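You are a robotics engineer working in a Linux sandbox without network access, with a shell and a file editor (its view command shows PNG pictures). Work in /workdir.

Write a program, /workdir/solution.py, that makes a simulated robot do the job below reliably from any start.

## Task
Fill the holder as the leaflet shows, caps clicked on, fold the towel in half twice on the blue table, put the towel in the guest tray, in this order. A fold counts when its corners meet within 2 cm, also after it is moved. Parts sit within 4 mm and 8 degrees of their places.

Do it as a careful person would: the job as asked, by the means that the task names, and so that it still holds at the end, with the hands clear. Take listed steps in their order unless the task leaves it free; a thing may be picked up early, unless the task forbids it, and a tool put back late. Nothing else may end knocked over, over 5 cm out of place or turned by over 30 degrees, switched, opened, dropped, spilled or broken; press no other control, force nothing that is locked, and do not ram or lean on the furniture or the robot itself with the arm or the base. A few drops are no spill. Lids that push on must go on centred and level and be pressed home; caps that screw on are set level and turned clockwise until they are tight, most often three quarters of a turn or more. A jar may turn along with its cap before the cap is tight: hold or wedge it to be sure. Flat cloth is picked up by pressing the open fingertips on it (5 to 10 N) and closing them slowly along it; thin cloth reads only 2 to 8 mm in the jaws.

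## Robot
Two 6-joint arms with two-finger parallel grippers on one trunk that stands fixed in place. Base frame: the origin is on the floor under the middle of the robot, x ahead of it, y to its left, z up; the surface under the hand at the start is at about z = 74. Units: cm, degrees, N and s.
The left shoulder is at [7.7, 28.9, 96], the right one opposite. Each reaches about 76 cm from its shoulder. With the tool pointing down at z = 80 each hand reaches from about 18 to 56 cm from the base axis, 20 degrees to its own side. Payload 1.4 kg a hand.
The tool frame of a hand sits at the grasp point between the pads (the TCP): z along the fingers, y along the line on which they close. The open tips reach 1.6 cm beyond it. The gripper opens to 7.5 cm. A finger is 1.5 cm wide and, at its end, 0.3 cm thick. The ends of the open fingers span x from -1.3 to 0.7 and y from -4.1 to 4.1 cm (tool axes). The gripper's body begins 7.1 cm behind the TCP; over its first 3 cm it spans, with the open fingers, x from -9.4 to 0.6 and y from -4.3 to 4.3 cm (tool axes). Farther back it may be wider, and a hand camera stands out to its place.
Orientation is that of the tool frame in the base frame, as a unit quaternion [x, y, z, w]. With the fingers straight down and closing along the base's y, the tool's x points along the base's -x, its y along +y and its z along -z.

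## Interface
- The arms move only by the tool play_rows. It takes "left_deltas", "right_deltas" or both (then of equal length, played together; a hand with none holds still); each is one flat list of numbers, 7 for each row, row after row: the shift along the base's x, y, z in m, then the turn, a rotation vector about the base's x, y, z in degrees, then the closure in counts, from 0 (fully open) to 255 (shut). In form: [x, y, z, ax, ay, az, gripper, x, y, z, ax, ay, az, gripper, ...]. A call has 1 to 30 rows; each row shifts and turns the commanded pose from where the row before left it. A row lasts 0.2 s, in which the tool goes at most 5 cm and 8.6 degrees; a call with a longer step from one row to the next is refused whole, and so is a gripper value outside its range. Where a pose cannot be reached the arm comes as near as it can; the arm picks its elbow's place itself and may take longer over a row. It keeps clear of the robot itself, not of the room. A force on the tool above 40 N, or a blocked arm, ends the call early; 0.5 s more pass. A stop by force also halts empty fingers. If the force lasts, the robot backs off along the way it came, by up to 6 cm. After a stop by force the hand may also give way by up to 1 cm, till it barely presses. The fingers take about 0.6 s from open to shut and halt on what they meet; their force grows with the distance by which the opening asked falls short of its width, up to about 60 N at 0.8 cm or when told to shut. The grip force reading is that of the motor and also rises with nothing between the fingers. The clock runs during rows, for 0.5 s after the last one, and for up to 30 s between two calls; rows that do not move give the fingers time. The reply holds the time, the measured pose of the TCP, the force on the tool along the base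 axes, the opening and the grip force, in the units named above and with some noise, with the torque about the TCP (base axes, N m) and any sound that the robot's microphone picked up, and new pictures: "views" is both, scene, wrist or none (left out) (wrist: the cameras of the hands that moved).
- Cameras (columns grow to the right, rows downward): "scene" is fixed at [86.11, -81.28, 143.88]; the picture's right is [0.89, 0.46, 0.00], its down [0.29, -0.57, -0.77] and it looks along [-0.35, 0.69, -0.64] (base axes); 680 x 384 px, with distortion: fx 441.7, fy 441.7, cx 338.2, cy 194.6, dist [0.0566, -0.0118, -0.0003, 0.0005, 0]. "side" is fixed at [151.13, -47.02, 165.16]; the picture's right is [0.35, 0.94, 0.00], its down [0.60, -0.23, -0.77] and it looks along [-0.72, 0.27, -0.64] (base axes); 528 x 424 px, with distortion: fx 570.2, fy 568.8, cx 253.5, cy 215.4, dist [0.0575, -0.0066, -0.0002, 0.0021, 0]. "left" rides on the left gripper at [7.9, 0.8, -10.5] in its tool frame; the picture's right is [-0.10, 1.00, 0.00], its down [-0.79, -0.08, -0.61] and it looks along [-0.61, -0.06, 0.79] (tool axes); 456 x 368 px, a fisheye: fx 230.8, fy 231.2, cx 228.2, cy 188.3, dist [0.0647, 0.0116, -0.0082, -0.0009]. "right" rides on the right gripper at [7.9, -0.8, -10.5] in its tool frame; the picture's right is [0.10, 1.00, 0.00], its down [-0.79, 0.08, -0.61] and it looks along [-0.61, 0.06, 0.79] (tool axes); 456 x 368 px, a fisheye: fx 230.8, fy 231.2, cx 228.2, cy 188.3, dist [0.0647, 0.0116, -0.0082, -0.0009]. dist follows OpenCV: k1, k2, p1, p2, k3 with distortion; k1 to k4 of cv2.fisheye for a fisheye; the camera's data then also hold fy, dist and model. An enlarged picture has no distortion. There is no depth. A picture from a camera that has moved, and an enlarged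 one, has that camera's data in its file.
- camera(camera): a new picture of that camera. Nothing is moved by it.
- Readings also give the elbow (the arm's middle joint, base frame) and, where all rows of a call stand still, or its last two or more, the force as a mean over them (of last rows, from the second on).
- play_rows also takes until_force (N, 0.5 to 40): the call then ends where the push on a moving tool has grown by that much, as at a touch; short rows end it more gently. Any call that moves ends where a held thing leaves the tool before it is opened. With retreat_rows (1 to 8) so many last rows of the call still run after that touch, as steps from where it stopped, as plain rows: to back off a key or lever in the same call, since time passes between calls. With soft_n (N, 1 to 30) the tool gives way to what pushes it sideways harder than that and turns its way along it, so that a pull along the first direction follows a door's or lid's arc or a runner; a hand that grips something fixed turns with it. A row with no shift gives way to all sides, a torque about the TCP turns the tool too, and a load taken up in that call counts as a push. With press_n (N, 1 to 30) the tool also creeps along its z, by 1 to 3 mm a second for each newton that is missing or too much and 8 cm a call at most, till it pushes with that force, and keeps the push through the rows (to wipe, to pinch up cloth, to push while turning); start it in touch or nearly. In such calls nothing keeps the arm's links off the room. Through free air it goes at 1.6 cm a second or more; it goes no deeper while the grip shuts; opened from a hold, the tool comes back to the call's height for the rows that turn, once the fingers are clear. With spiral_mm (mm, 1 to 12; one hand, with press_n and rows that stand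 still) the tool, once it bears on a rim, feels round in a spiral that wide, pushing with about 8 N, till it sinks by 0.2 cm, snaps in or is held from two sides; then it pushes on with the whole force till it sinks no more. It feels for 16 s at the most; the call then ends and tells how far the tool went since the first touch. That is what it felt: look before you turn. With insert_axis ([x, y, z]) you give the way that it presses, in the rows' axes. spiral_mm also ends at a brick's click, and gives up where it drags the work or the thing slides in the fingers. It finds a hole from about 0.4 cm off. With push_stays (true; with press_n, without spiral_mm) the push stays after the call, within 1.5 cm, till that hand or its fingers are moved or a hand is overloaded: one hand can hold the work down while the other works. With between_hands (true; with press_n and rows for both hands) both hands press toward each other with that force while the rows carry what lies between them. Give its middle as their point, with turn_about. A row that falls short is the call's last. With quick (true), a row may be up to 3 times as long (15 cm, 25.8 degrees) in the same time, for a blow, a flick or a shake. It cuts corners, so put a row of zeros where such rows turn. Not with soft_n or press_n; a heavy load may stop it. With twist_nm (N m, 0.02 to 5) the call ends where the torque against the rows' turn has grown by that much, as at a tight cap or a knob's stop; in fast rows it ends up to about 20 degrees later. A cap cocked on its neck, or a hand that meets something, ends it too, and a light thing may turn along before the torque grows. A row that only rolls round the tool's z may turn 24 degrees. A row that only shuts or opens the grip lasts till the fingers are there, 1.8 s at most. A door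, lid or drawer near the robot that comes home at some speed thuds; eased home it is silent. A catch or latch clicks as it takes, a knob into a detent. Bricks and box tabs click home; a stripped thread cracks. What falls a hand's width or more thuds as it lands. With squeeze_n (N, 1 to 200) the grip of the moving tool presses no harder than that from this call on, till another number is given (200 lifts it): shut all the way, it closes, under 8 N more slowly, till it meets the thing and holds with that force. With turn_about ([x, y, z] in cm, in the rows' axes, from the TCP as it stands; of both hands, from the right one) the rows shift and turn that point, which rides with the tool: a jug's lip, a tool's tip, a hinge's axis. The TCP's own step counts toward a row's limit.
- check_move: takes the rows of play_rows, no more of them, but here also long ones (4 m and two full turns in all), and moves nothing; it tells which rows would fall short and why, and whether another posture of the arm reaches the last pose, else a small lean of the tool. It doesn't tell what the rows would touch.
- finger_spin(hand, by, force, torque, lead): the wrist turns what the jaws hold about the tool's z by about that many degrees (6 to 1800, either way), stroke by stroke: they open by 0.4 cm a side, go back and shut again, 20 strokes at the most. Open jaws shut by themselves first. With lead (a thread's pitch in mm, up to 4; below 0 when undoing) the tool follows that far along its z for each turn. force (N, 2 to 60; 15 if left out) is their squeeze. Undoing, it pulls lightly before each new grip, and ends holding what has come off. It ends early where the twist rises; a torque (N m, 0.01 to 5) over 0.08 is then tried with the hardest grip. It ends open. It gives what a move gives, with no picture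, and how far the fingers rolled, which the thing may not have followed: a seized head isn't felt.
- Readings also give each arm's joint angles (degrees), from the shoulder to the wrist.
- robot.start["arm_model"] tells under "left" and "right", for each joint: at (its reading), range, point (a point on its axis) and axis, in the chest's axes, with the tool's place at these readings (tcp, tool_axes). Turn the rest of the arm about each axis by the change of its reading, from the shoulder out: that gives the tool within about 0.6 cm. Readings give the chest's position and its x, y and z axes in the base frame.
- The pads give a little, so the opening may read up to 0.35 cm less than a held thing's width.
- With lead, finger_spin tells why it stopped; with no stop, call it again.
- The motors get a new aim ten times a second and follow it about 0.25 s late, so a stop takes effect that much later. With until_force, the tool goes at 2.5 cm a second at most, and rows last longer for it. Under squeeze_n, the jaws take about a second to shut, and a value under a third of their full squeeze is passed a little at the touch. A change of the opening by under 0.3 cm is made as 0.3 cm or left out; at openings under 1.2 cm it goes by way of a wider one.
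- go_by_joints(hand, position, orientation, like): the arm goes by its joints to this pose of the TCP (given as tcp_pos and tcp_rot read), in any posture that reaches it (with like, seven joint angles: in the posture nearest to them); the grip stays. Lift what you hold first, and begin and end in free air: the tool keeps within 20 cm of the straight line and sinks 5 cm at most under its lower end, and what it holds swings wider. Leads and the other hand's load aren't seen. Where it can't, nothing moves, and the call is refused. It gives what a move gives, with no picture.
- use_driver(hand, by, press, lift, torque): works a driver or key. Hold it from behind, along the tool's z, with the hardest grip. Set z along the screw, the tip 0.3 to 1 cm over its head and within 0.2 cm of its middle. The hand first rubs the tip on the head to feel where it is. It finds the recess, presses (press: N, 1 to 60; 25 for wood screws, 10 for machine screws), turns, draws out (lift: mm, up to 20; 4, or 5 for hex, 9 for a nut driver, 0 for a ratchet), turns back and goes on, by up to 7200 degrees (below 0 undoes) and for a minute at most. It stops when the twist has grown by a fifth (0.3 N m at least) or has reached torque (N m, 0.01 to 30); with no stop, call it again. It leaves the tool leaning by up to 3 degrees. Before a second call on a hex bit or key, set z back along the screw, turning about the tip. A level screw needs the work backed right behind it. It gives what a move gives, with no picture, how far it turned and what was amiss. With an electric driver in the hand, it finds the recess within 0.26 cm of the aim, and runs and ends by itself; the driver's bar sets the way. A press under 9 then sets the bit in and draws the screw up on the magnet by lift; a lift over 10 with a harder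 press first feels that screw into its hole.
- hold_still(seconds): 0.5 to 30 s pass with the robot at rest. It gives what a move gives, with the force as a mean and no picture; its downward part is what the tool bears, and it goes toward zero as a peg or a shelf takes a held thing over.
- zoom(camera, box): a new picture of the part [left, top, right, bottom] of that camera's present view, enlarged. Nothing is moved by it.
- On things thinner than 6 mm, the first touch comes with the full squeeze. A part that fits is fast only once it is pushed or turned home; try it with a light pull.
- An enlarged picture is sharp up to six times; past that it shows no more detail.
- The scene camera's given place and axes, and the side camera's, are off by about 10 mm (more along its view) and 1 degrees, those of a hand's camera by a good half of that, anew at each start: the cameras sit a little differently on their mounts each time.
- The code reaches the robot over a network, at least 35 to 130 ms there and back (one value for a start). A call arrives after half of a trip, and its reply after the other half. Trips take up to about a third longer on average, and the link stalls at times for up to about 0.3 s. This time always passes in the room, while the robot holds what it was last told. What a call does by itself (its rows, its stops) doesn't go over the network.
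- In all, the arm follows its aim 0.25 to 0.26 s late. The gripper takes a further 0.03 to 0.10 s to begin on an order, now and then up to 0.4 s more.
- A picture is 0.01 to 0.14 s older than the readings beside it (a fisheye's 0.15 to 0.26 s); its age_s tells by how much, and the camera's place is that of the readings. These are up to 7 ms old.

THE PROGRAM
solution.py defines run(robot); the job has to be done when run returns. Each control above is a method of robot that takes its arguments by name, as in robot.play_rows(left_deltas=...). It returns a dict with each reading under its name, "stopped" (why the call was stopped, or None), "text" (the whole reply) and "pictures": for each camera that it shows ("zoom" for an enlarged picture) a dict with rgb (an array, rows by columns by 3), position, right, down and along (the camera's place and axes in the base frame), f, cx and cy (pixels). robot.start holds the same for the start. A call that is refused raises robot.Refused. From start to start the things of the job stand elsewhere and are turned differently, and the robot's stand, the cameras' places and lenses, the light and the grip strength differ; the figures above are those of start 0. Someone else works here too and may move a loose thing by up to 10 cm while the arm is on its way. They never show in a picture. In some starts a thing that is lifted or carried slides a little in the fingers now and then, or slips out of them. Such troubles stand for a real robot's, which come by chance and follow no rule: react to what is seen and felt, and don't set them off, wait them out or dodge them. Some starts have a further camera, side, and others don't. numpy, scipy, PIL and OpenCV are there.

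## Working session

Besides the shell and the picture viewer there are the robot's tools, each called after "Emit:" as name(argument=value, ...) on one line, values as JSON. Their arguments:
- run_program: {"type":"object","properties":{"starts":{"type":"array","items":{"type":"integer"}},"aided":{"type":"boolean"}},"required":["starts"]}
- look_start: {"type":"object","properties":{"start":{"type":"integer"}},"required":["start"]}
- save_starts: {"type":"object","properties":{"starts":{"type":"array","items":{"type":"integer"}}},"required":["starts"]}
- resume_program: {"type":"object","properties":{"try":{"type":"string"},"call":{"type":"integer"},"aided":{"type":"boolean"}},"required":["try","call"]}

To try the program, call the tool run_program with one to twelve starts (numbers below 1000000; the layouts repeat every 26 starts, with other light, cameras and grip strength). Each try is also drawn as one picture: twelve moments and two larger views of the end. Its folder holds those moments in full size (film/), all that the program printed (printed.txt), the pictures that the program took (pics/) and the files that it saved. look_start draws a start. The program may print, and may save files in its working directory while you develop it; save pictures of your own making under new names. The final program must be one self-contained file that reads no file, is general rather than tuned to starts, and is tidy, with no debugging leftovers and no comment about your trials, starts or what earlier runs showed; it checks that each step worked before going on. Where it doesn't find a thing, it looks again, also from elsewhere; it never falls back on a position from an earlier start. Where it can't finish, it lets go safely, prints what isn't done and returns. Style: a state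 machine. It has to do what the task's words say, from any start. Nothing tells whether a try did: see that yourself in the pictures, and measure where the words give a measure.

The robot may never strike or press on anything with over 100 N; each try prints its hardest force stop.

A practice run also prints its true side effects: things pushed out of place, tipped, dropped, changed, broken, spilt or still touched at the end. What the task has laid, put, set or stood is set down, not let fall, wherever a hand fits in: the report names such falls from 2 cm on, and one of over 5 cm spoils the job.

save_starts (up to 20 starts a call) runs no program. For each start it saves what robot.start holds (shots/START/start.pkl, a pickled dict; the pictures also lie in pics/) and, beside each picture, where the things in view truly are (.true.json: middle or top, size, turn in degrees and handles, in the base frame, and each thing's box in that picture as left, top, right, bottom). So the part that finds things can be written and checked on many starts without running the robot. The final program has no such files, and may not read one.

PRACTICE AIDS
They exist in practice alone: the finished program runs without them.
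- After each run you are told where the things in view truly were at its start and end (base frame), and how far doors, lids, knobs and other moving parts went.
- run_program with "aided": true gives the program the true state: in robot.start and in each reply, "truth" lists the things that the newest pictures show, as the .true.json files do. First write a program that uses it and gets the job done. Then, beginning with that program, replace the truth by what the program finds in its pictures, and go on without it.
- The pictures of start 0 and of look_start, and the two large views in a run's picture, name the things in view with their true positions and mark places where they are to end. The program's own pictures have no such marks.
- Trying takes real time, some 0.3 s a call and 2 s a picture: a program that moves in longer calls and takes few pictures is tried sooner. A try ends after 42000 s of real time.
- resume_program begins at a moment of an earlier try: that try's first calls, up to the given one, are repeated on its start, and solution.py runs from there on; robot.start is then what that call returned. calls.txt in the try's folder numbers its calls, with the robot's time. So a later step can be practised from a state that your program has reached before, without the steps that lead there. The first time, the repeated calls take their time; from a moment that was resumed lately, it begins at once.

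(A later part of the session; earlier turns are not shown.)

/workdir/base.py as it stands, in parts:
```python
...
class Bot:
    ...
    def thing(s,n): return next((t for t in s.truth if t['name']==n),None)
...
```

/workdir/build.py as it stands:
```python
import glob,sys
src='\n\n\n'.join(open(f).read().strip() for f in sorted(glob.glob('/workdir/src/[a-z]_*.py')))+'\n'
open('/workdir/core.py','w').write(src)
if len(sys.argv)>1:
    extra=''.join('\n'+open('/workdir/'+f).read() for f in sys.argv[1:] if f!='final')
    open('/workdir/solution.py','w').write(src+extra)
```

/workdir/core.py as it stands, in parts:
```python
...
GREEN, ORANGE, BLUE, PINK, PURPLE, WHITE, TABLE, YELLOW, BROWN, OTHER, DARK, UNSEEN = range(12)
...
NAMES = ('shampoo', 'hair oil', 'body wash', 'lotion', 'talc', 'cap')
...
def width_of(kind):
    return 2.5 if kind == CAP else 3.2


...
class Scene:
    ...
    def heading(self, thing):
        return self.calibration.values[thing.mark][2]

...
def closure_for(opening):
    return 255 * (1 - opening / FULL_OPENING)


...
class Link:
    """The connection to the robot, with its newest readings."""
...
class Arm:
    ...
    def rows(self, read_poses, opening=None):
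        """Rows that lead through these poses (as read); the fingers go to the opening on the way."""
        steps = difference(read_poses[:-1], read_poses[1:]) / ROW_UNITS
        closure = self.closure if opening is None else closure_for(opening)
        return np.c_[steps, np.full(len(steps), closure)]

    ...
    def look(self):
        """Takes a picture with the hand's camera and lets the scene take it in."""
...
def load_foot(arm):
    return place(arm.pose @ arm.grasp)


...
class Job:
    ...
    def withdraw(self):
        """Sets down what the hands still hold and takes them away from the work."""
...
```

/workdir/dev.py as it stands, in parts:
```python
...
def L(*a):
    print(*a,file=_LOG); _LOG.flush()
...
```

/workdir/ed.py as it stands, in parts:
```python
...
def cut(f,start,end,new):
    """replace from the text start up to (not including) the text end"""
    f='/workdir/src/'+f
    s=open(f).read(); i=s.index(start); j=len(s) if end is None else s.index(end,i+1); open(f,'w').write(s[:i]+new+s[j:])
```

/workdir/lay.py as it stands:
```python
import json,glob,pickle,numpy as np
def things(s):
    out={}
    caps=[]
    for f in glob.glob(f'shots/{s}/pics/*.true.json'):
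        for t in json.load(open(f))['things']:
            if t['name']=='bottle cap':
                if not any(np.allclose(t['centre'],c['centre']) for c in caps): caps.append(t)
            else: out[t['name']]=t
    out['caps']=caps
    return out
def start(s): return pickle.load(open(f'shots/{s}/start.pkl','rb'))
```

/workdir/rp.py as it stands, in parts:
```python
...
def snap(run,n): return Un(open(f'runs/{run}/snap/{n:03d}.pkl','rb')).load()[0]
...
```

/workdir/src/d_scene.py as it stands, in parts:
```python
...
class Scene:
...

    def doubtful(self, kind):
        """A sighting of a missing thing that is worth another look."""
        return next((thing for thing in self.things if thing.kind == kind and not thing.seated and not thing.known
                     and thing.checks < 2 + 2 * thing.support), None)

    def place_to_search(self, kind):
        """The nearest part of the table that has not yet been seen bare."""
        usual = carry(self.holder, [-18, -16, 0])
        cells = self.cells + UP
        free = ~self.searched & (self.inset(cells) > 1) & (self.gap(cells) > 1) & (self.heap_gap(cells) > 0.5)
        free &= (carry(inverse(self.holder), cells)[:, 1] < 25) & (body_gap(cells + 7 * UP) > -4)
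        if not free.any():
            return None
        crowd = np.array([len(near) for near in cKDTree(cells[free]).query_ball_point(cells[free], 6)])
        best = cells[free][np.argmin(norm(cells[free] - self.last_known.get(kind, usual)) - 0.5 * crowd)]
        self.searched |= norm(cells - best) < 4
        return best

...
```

```bash
cd /workdir && grep -n "==\|way \|things\|TROUBLE\|check_load" runs/139_start309/log.txt | cut -c1-230; cat > /tmp/a.py <<'EOF'
import sys; sys.path.insert(0,'/workdir')
from rp import *
run='139_start309'
for f in sorted(glob.glob(f'runs/{run}/snap/*.pkl')):
    j=snap(run,int(f[-7:-4])); print(f[-7:-4],[(t.attitude,t.votes,t.checks,round(t.support,1),round(j.scene.heading(t))) for t in j.scene.things if t.kind==PURPLE])
EOF
python /tmp/a.py; ls runs/139_start309/my | tr '\n' ' '
```

```text
1:== survey call 39 real 37
35:   things [(0, [32.1, 33.1], 5.4), (1, [38.7, 36.3], 6.2), (3, [30.1, 14.0], 5.3), (5, [29.0, 45.2], 3.2), (5, [60.9, 44.4], 7.1), (5, [38.8, 21.9], 7.9), (2, [55.6, 29.2], 8.6), (4, [43.5, 45.9], 0.2), (5, [47.9, 29.1], 8.0)]
36:== choose call 72 real 84
37:== search call 72 real 84
40:   things [(0, [32.1, 33.1], 6.2), (1, [38.7, 36.3], 7.0), (3, [30.1, 14.1], 6.1), (5, [29.1, 45.2], 4.0), (5, [61.0, 44.4], 7.9), (5, [38.8, 22.0], 8.7), (2, [55.6, 29.2], 9.4), (4, [43.6, 45.9], 0.2), (5, [47.9, 29.1], 8.8), 
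41:== choose call 74 real 86
42:== search call 74 real 86
45:   things [(0, [32.1, 33.0], 7.0), (1, [38.8, 36.3], 7.8), (3, [30.1, 14.0], 6.1), (5, [29.1, 45.2], 4.0), (5, [61.1, 44.4], 8.7), (5, [38.8, 21.9], 9.5), (2, [55.7, 29.2], 9.4), (4, [43.7, 45.8], 0.2), (5, [48.0, 29.1], 9.6), 
46:== choose call 76 real 88
47:== search call 76 real 88
50:   things [(0, [32.2, 33.1], 7.0), (1, [38.9, 36.3], 8.6), (3, [30.2, 14.1], 6.1), (5, [29.2, 45.2], 4.0), (5, [61.1, 44.3], 9.5), (5, [38.9, 21.9], 9.5), (2, [55.7, 29.2], 10.2), (4, [43.7, 45.9], 0.2), (5, [48.0, 29.1], 10.4)
51:== choose call 78 real 90
52:== search call 78 real 90
55:   things [(0, [32.3, 33.1], 7.0), (1, [38.9, 36.3], 9.4), (3, [30.3, 14.0], 6.1), (5, [29.3, 45.2], 4.8), (5, [61.3, 44.3], 10.3), (5, [39.0, 21.9], 9.5), (2, [55.8, 29.2], 11.0), (4, [43.8, 45.9], 0.2), (5, [48.1, 29.1], 10.4
56:== choose call 80 real 93
57:   way lotion left slant 38.0 [-48.3   0. ] [-28.17   0.  ] cost 9.1 final True at [30.28 14.05 74.  ] to [57.57  2.39 74.8 ]
58:== pick call 80 real 95
70:      check_load [2.35 0.   3.56] foot [29.81 14.22 83.83] [('otion bottle', [30.1, 14.2, 87.4], 1)]
71:== put call 89 real 119
74:      check_load [2.35 0.   3.56] foot [57.4   2.35 84.15] [('otion bottle', [57.5, 2.3, 87.7], 0)]
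86:== choose call 100 real 136
87:   way talc left slant -40.0 [380.62 -90.  ] [-74.04   0.  ] cost 19.4 final False at [43.81 45.84 74.  ] to [30. 24. 74.]
88:== pick call 100 real 138
100:      check_load [-2.7   0.    3.54] foot [46.64 47.21 84.52] [('talc shaker', [43.8, 45.9, 84.5], 90)]
101:== put call 109 real 151
104:      check_load [-2.7   0.    3.54] foot [29.9  23.69 84.24] [('talc shaker', [30.0, 23.7, 87.6], 2)]
111:== choose call 116 real 174
112:   way talc right slant 38.0 [66.11  0.  ] [42.6  0. ] cost 9.1 final True at [29.83 23.8  74.  ] to [57.41 -3.13 74.8 ]
113:== pick call 116 real 175
127:      check_load [2.13 0.   3.3 ] foot [29.78 23.31 83.11] [('talc shaker', [29.9, 23.5, 86.4], 1)]
128:== put call 127 real 194
131:      check_load [2.13 0.   3.3 ] foot [57.02 -3.25 84.06] [('talc shaker', [57.2, -3.1, 87.3], 1)]
143:== give_up call 138 real 213
039 []
072 [(0, 0, 0, 0.2, 0)]
074 [(0, 0, 1, 0.2, 0), (90, 0, 0, 0.8, 21)]
076 [(0, 0, 2, 0.2, 0), (90, 0, 0, 1.6, 21)]
078 [(0, 0, 3, 0.2, 0), (90, 0, 0, 2.4, 21)]
080 [(0, 0, 3, 0.2, 0), (90, 1, 1, 3.2, 201)]
089 [(0, 0, 3, 0.2, 0), (90, 1, 1, 3.2, 201)]
100 [(0, 0, 3, 0.2, 0), (90, 1, 1, 3.2, 201)]
109 []
116 [(0.0, 2, 0, 2.1, -74)]
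127 []
138 [(0, 0, 0, 2.8, 0)]
040_side.png 041_scene.png 042_left.png 043_right.png 045_left.png 048_right.png 050_right.png 052_right.png 054_right.png 056_right.png 058_right.png 062_left.png 064_left.png 066_left.png 068_left.png 070_left.png 072_left.png 074_left.png 076_left.png 078_left.png 080_left.png 082_left.png 084_left.png 086_left.png 089_left.png 091_left.png 093_left.png 100_left.png 102_left.png 104_left.png 106_left.png 109_left.png 111_left.png 116_left.png 120_right.png 122_right.png 124_right.png 127_right.png 129_right.png 131_right.png 138_right.png 
```

```bash
cd /workdir && cat > /tmp/e.py <<'EOF'
import sys; sys.path.insert(0,'/workdir')
from ed import *
cut('d_scene.py','    def doubtful','    def place_to_search','''    def doubtful(self, kind):
        """The best sighting of a missing thing, if it is worth another look."""
        return max((thing for thing in self.things if thing.kind == kind and not thing.seated and not thing.known
                    and thing.checks < 1.5 + 2 * thing.support), key=lambda thing: thing.support, default=None)

''')
EOF
python /tmp/e.py; for f in x2 x4 x5 x6 x7 x9 xh; do echo "--- $f"; head -c 900 $f.py; done; echo; grep -H "left the tool\|left the fingers" runs/*/printed.txt | grep "in pick\|in put" | cut -c1-120 | awk -F: '{print $1,$2}' | sed 's/runs\///; s/\/printed.txt//' | tr '\n' ';'
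```

```text
--- x2
_rng=np.random.default_rng(_START)
def oblique(arm,corner,name,layers):
    for row in ([3.5,-1,10,10,EASY],[1,7,8,15,EASY]):
        c=Course.along(arm,7,(corner,np.array([row],float)))
        if np.isfinite(c.cost):
            arm.rise(); arm.travel(c.poses()[0],7.5); v=arm.look(); corner=corner.fitted([v],layers,3) if row[1]<0 else corner; keep(name,corner,v)
    L('  ## STACK',name,'score %.2f'%corner.score,local(corner,40)); return corner
def variant():
    global STACK_GRIP,LIFT_STACK,LAY_STACK
    v=dict(along=_rng.choice([3.5,5.5]),h=_rng.choice([1.3,2.8]),sq=_rng.choice([12,200]),lean=_rng.choice([26,36]))
    STACK_GRIP=EdgeGrip(4,v['along'],7.0,v['lean'],7.0,squeeze=int(v['sq'])); STACK_GRIP.leans[1]=28
    LIFT_STACK,LAY_STACK=carry_strokes(STACK_GRIP); LAY_STACK[-1,2]=v['h']; L('  ## VARIANT',{k:float(x) for k,x in v.items()})
def cycle(job,corner,home):
    variant()
    --- x4
def main(robot):
    global STACK_GRIP,LIFT_STACK,LAY_STACK
    job,state=resumed(robot)
    lines=open('/workdir/variants.txt').read().strip().split('\n'); mine=[l for l in lines if l.startswith(str(_START))][0]; lines.remove(mine)
    open('/workdir/variants.txt','w').write('\n'.join(lines)+'\n')
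    v=dict(along=5,op=7,lean=26,press=7,clear=1.0,rest=.43,floor=-.3,chunk=0,lift=0,end=1.6,rows=15); mod=eval('dict(%s)'%mine[4:]); v.update(mod); L('  ## VARIANT',mod)
    g=STACK_GRIP=EdgeGrip(4,v['along'],v['op'],v['lean'],v['press'],v['clear'],v['floor'],v['rows']); g.gaps=np.linspace(v['op'],v['end'],v['rows'])
    leans=np.minimum(np.degrees(np.arcsin((v['rest']*4/(g.gaps+.3)).clip(0,1))),v['lean']); g.lean=v.get('carry',26); g.start[1,3]=g.lean
    g.outer_finger=stroke(g.along,g.gaps-g.hem+v.get('drag',0)*(v['op']-g.gaps),v['floor']+v['lift']*((g.hem-1.5-g.gaps)/2).clip(0,1),leans,0)
--- x5
def offsets(tag,G,side,o):
    q=carry(inverse(G),TC()[o])*(1,side,1)
    print(tag,'worst %.1f'%norm((q-np.roll(q,1,0))[:,:2]).max(),'a',q[0].round(1),'b,c,d',*(q[1:]-q[0]*(1,1,0)).round(1))
def main(robot):
    job,state=resumed(robot); before=np.array(job.towel.points)
    lines=open('/workdir/variants.txt').read().strip().split('\n'); mine=[l for l in lines if l.startswith(str(_START))][0]; lines.remove(mine)
    open('/workdir/variants.txt','w').write('\n'.join(lines)+'\n')
    arm=min(job.arms,key=lambda a:norm(place(a.pose)-place(job.scene.tray))); side=job.ends[1].side
    fixed_views(job.link,job.scene); look_tray=job.scene.tray
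    b=Berth(arm,side); poses,corner=min((b.plan(s) for s in np.flatnonzero(np.isfinite(b.costs))),key=lambda p:norm(difference(p[0][-1],arm.pose)*(1,1,0,.2,.2,.2)))
    arm.closure=255; _release([arm],4.0); fixed_views(job.link,job.scene)
    c=TC(); d=c--- x6
V=dict(sq=200,tail=(0,0),ease=1,hard=0)
def _pressing(self):
    arm, grip = self.arm, self.grip
    touch = arm.bearing(self.poses[0], NIP, 0)
    poses = np.array([arm.bearing(pose, NIP, grip.press) for pose in self.poses])
    last = arm.bearing(raised(self.poses[-1],V.get('up',0)), NIP, grip.press*V['ease'])
    down = np.r_[between(arm.command, touch, [0, 0.4, 0.75, 1]), between(touch, poses[0], [0, 0.5, 1])]
    return arm.rows(down), arm.rows(np.r_[poses, [last]*len(V['tail'])], np.r_[grip.gaps[1:], V['tail']])
Pinch.pressing=_pressing
_play=Link.play
def _play2(self,rows,**k):
    if 'squeeze_n' in k: k['squeeze_n']=V['sq']
    c0=TC(); closing=_sys._getframe(1).f_code.co_name=='take_hold' and not k; a=next(iter(rows))
    if closing and len(rows[a])>3 and V.get("split"):
        r=_play(self,{a:rows[a][:-2]}); print('mid',(r['stopped'] or '')[11:75],a.reading('wrist_force'),'off--- x7
V=dict(edge='end',along=5.0,op=7.4,lean=26,rest=1.2,press=12.,drag=.6,clear=1.,down=40,h=1.3,open=4.,sq=200,tray=0,tilt=None,run=.85,hang=35)
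class BlindPinch(Pinch):
    def aim(self): pass
def shot(job,c,half,tag):
    cam=job.link.fixed_cameras[0]; v=_TR[cam]=_TR.get(cam) or View(job.link.picture(cam))
    px=v.project(c); s=half*v.scale(c); box=np.clip(np.r_[px-s,px+s],0,np.r_[v.size,v.size])
    cv2.imwrite('z%04d_%s.png'%(ncall(),tag),job.link.call('zoom',camera=cam,box=[int(b) for b in box])['pictures']['zoom']['rgb'][...,::-1])
def spy(arm,c,half,tag):
    v=View(arm.link.picture(arm.hand)); px=v.project(c); s=half*v.scale(c); box=np.clip(np.r_[px-s,px+s],0,np.r_[v.size,v.size])
    if min(box[2:]-box[:2])>15: cv2.imwrite('z%04d_%s.png'%(ncall(),tag),arm.link.call('zoom',camera=arm.hand,box=[int(b) for b in box])['pictures']['zoom']['rgb'][...,::-1])
def offsets(tag,K,o):
    q=c--- x9
_finish=Job.finish
def _fin(self):
    tell('FINISH real %.0f refolds %d unfoldings %d'%(_tm.time()-_T0,self.refolds,len(self.unfoldings)))
    if _tm.time()-_T0>_CAP-700: return _finish(self)
    self.tries=4; self.refolds=-1; self.unfoldings=[]; self.troubles=0; self.laid_at=place(self.scene.tray)+0.8*UP
    return 'view_towel'
Job.finish=_fin
_CAP=5400
_rng=np.random.default_rng(_START); _SF=SECOND_FOLD.copy(); _fl=fold_lengthwise
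def fold_lengthwise(*a):
    global STACK_GRIP,LIFT_STACK
    op,sh=[6.5,6.5,7.4,5.8][_rng.integers(4)],[0,.5][_rng.integers(2)]
    STACK_GRIP=EdgeGrip(layers=4, along=3.2, opening=op, lean=26, rest=1.2, press=12.0, drag=0.6, rows=15); LIFT_STACK=stack_lifting_stroke(STACK_GRIP)
    SETBACKS[:,1]=-.35+sh,-1.1-sh
    SECOND_FOLD[:]=_SF; SECOND_FOLD[2:,1]+=((.6 if op>7 else 0)-sh)*np.linspace(0,1.1,len(_SF)-2).clip(0,1)
    L('  ## VARIANT',op,sh); return _fl--- xh
# experiment helpers
def TC(): return np.array(truth('towel')[0]['own_corners'])
def tell(tag):
    t=truth('towel')[0]; c=TC(); L('  #',tag,c.tolist(),'open',t['lies_open'],'top',t['top_z'],'d',[round(norm(c[i]-c[j]),1) for i,j in((0,1),(1,2),(2,3),(3,0),(0,2),(1,3))])
_N=[0]
def shot(job,tag,c=None,r=28,cams=('side',)):
    for cam in cams:
        if cam not in job.scene.calibration.shots: cam='scene'
        p=_FIX.setdefault(cam,None) or job.link.call('camera',camera=cam)['pictures'][cam]; _FIX[cam]=p
        v=View(p); cc=np.array(truth('towel')[0]['centre']) if c is None else np.array(c,float); px=v.project(cc); s=r*v.scale(cc)
        box=np.clip(np.r_[px-s,px+s],0,np.r_[v.size,v.size]); z=job.link.call('zoom',camera=cam,box=[int(b) for b in box])['pictures']['zoom']
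        im=z['rgb'].copy(); vz=View(z)
        for j,uv in enumerate(vz.project(TC())): cv2.putText(im,str(j),tupl
056_start52 Setback in pick;056_start52 Setback in put;056_start70 Setback in put;056_start76 Setback in pick;057_start87 Setback in put;057_start91 Setback in pick;058_start107 Setback in pick;060_start130 Setback in pick;060_start130 Setback in put;060_start137 Setback in pick;060_start137 Setback in pick;062_start156 Setback in put;064_start170 Setback in put;064_start170 Setback in put;064_start170 Setback in put;079_start196 Setback in pick;079_start196 Setback in put;080_start217 Setback in pick;080_start232 Setback in pick;080_start232 Setback in put;080_start241 Setback in pick;093_start256 Setback in put;114_start286 Setback in put;114_start294 Setback in put;114_start294 Setback in put;115_start305 Setback in put;115_start305 Setback in pick;138_start309 Setback in pick;138_start315 Setback in pick;
```

```bash
cd /workdir && cat > x11.py <<'EOF'
_rng=np.random.default_rng(_START); _drops=[0]
_play=Link.play
def _play2(self,rows,**k):
    arm=next(iter(rows)); names=[f.name for f in _tb.extract_stack()[-7:]]; R=np.array(rows[arm],float)
    carrying=arm.load is not None and (('rise' in names and 'pick_up' in names) or ('travel' in names and 'bring' in names))
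    if carrying and len(R)>3 and _drops[0]<4 and _rng.random()<0.17:
        _drops[0]+=1; n=_rng.integers(len(R)//2 if 'rise' in names else 1,len(R)); R=R[:n+2].copy(); R[n:,6]=closure_for(width_of(arm.load.kind)+1.0)
        _play(self,{arm:R}); r=_play(self,{arm:np.array([[0,0,0,0,0,0,255.]])}); arm.command=arm.read_pose
        L('   DROP',NAMES[arm.load.kind],load_foot(arm)); return {**r,'stopped':'the held thing left the tool'}
    return _play(self,rows,**k)
Link.play=_play2
def _end(self):
    self.withdraw(); print('END drops',_drops[0],'picks',self.picks)
Job.view_towel=_end
import builtins as _b
def print(*a):
    s=' '.join(map(str,a))
    if 'left the tool' not in s and 'no cap on' not in s: _b.print(s[:110])
EOF
python build.py dev.py x11.py; python lint.py
```

```text
unused []
long [] 46
```

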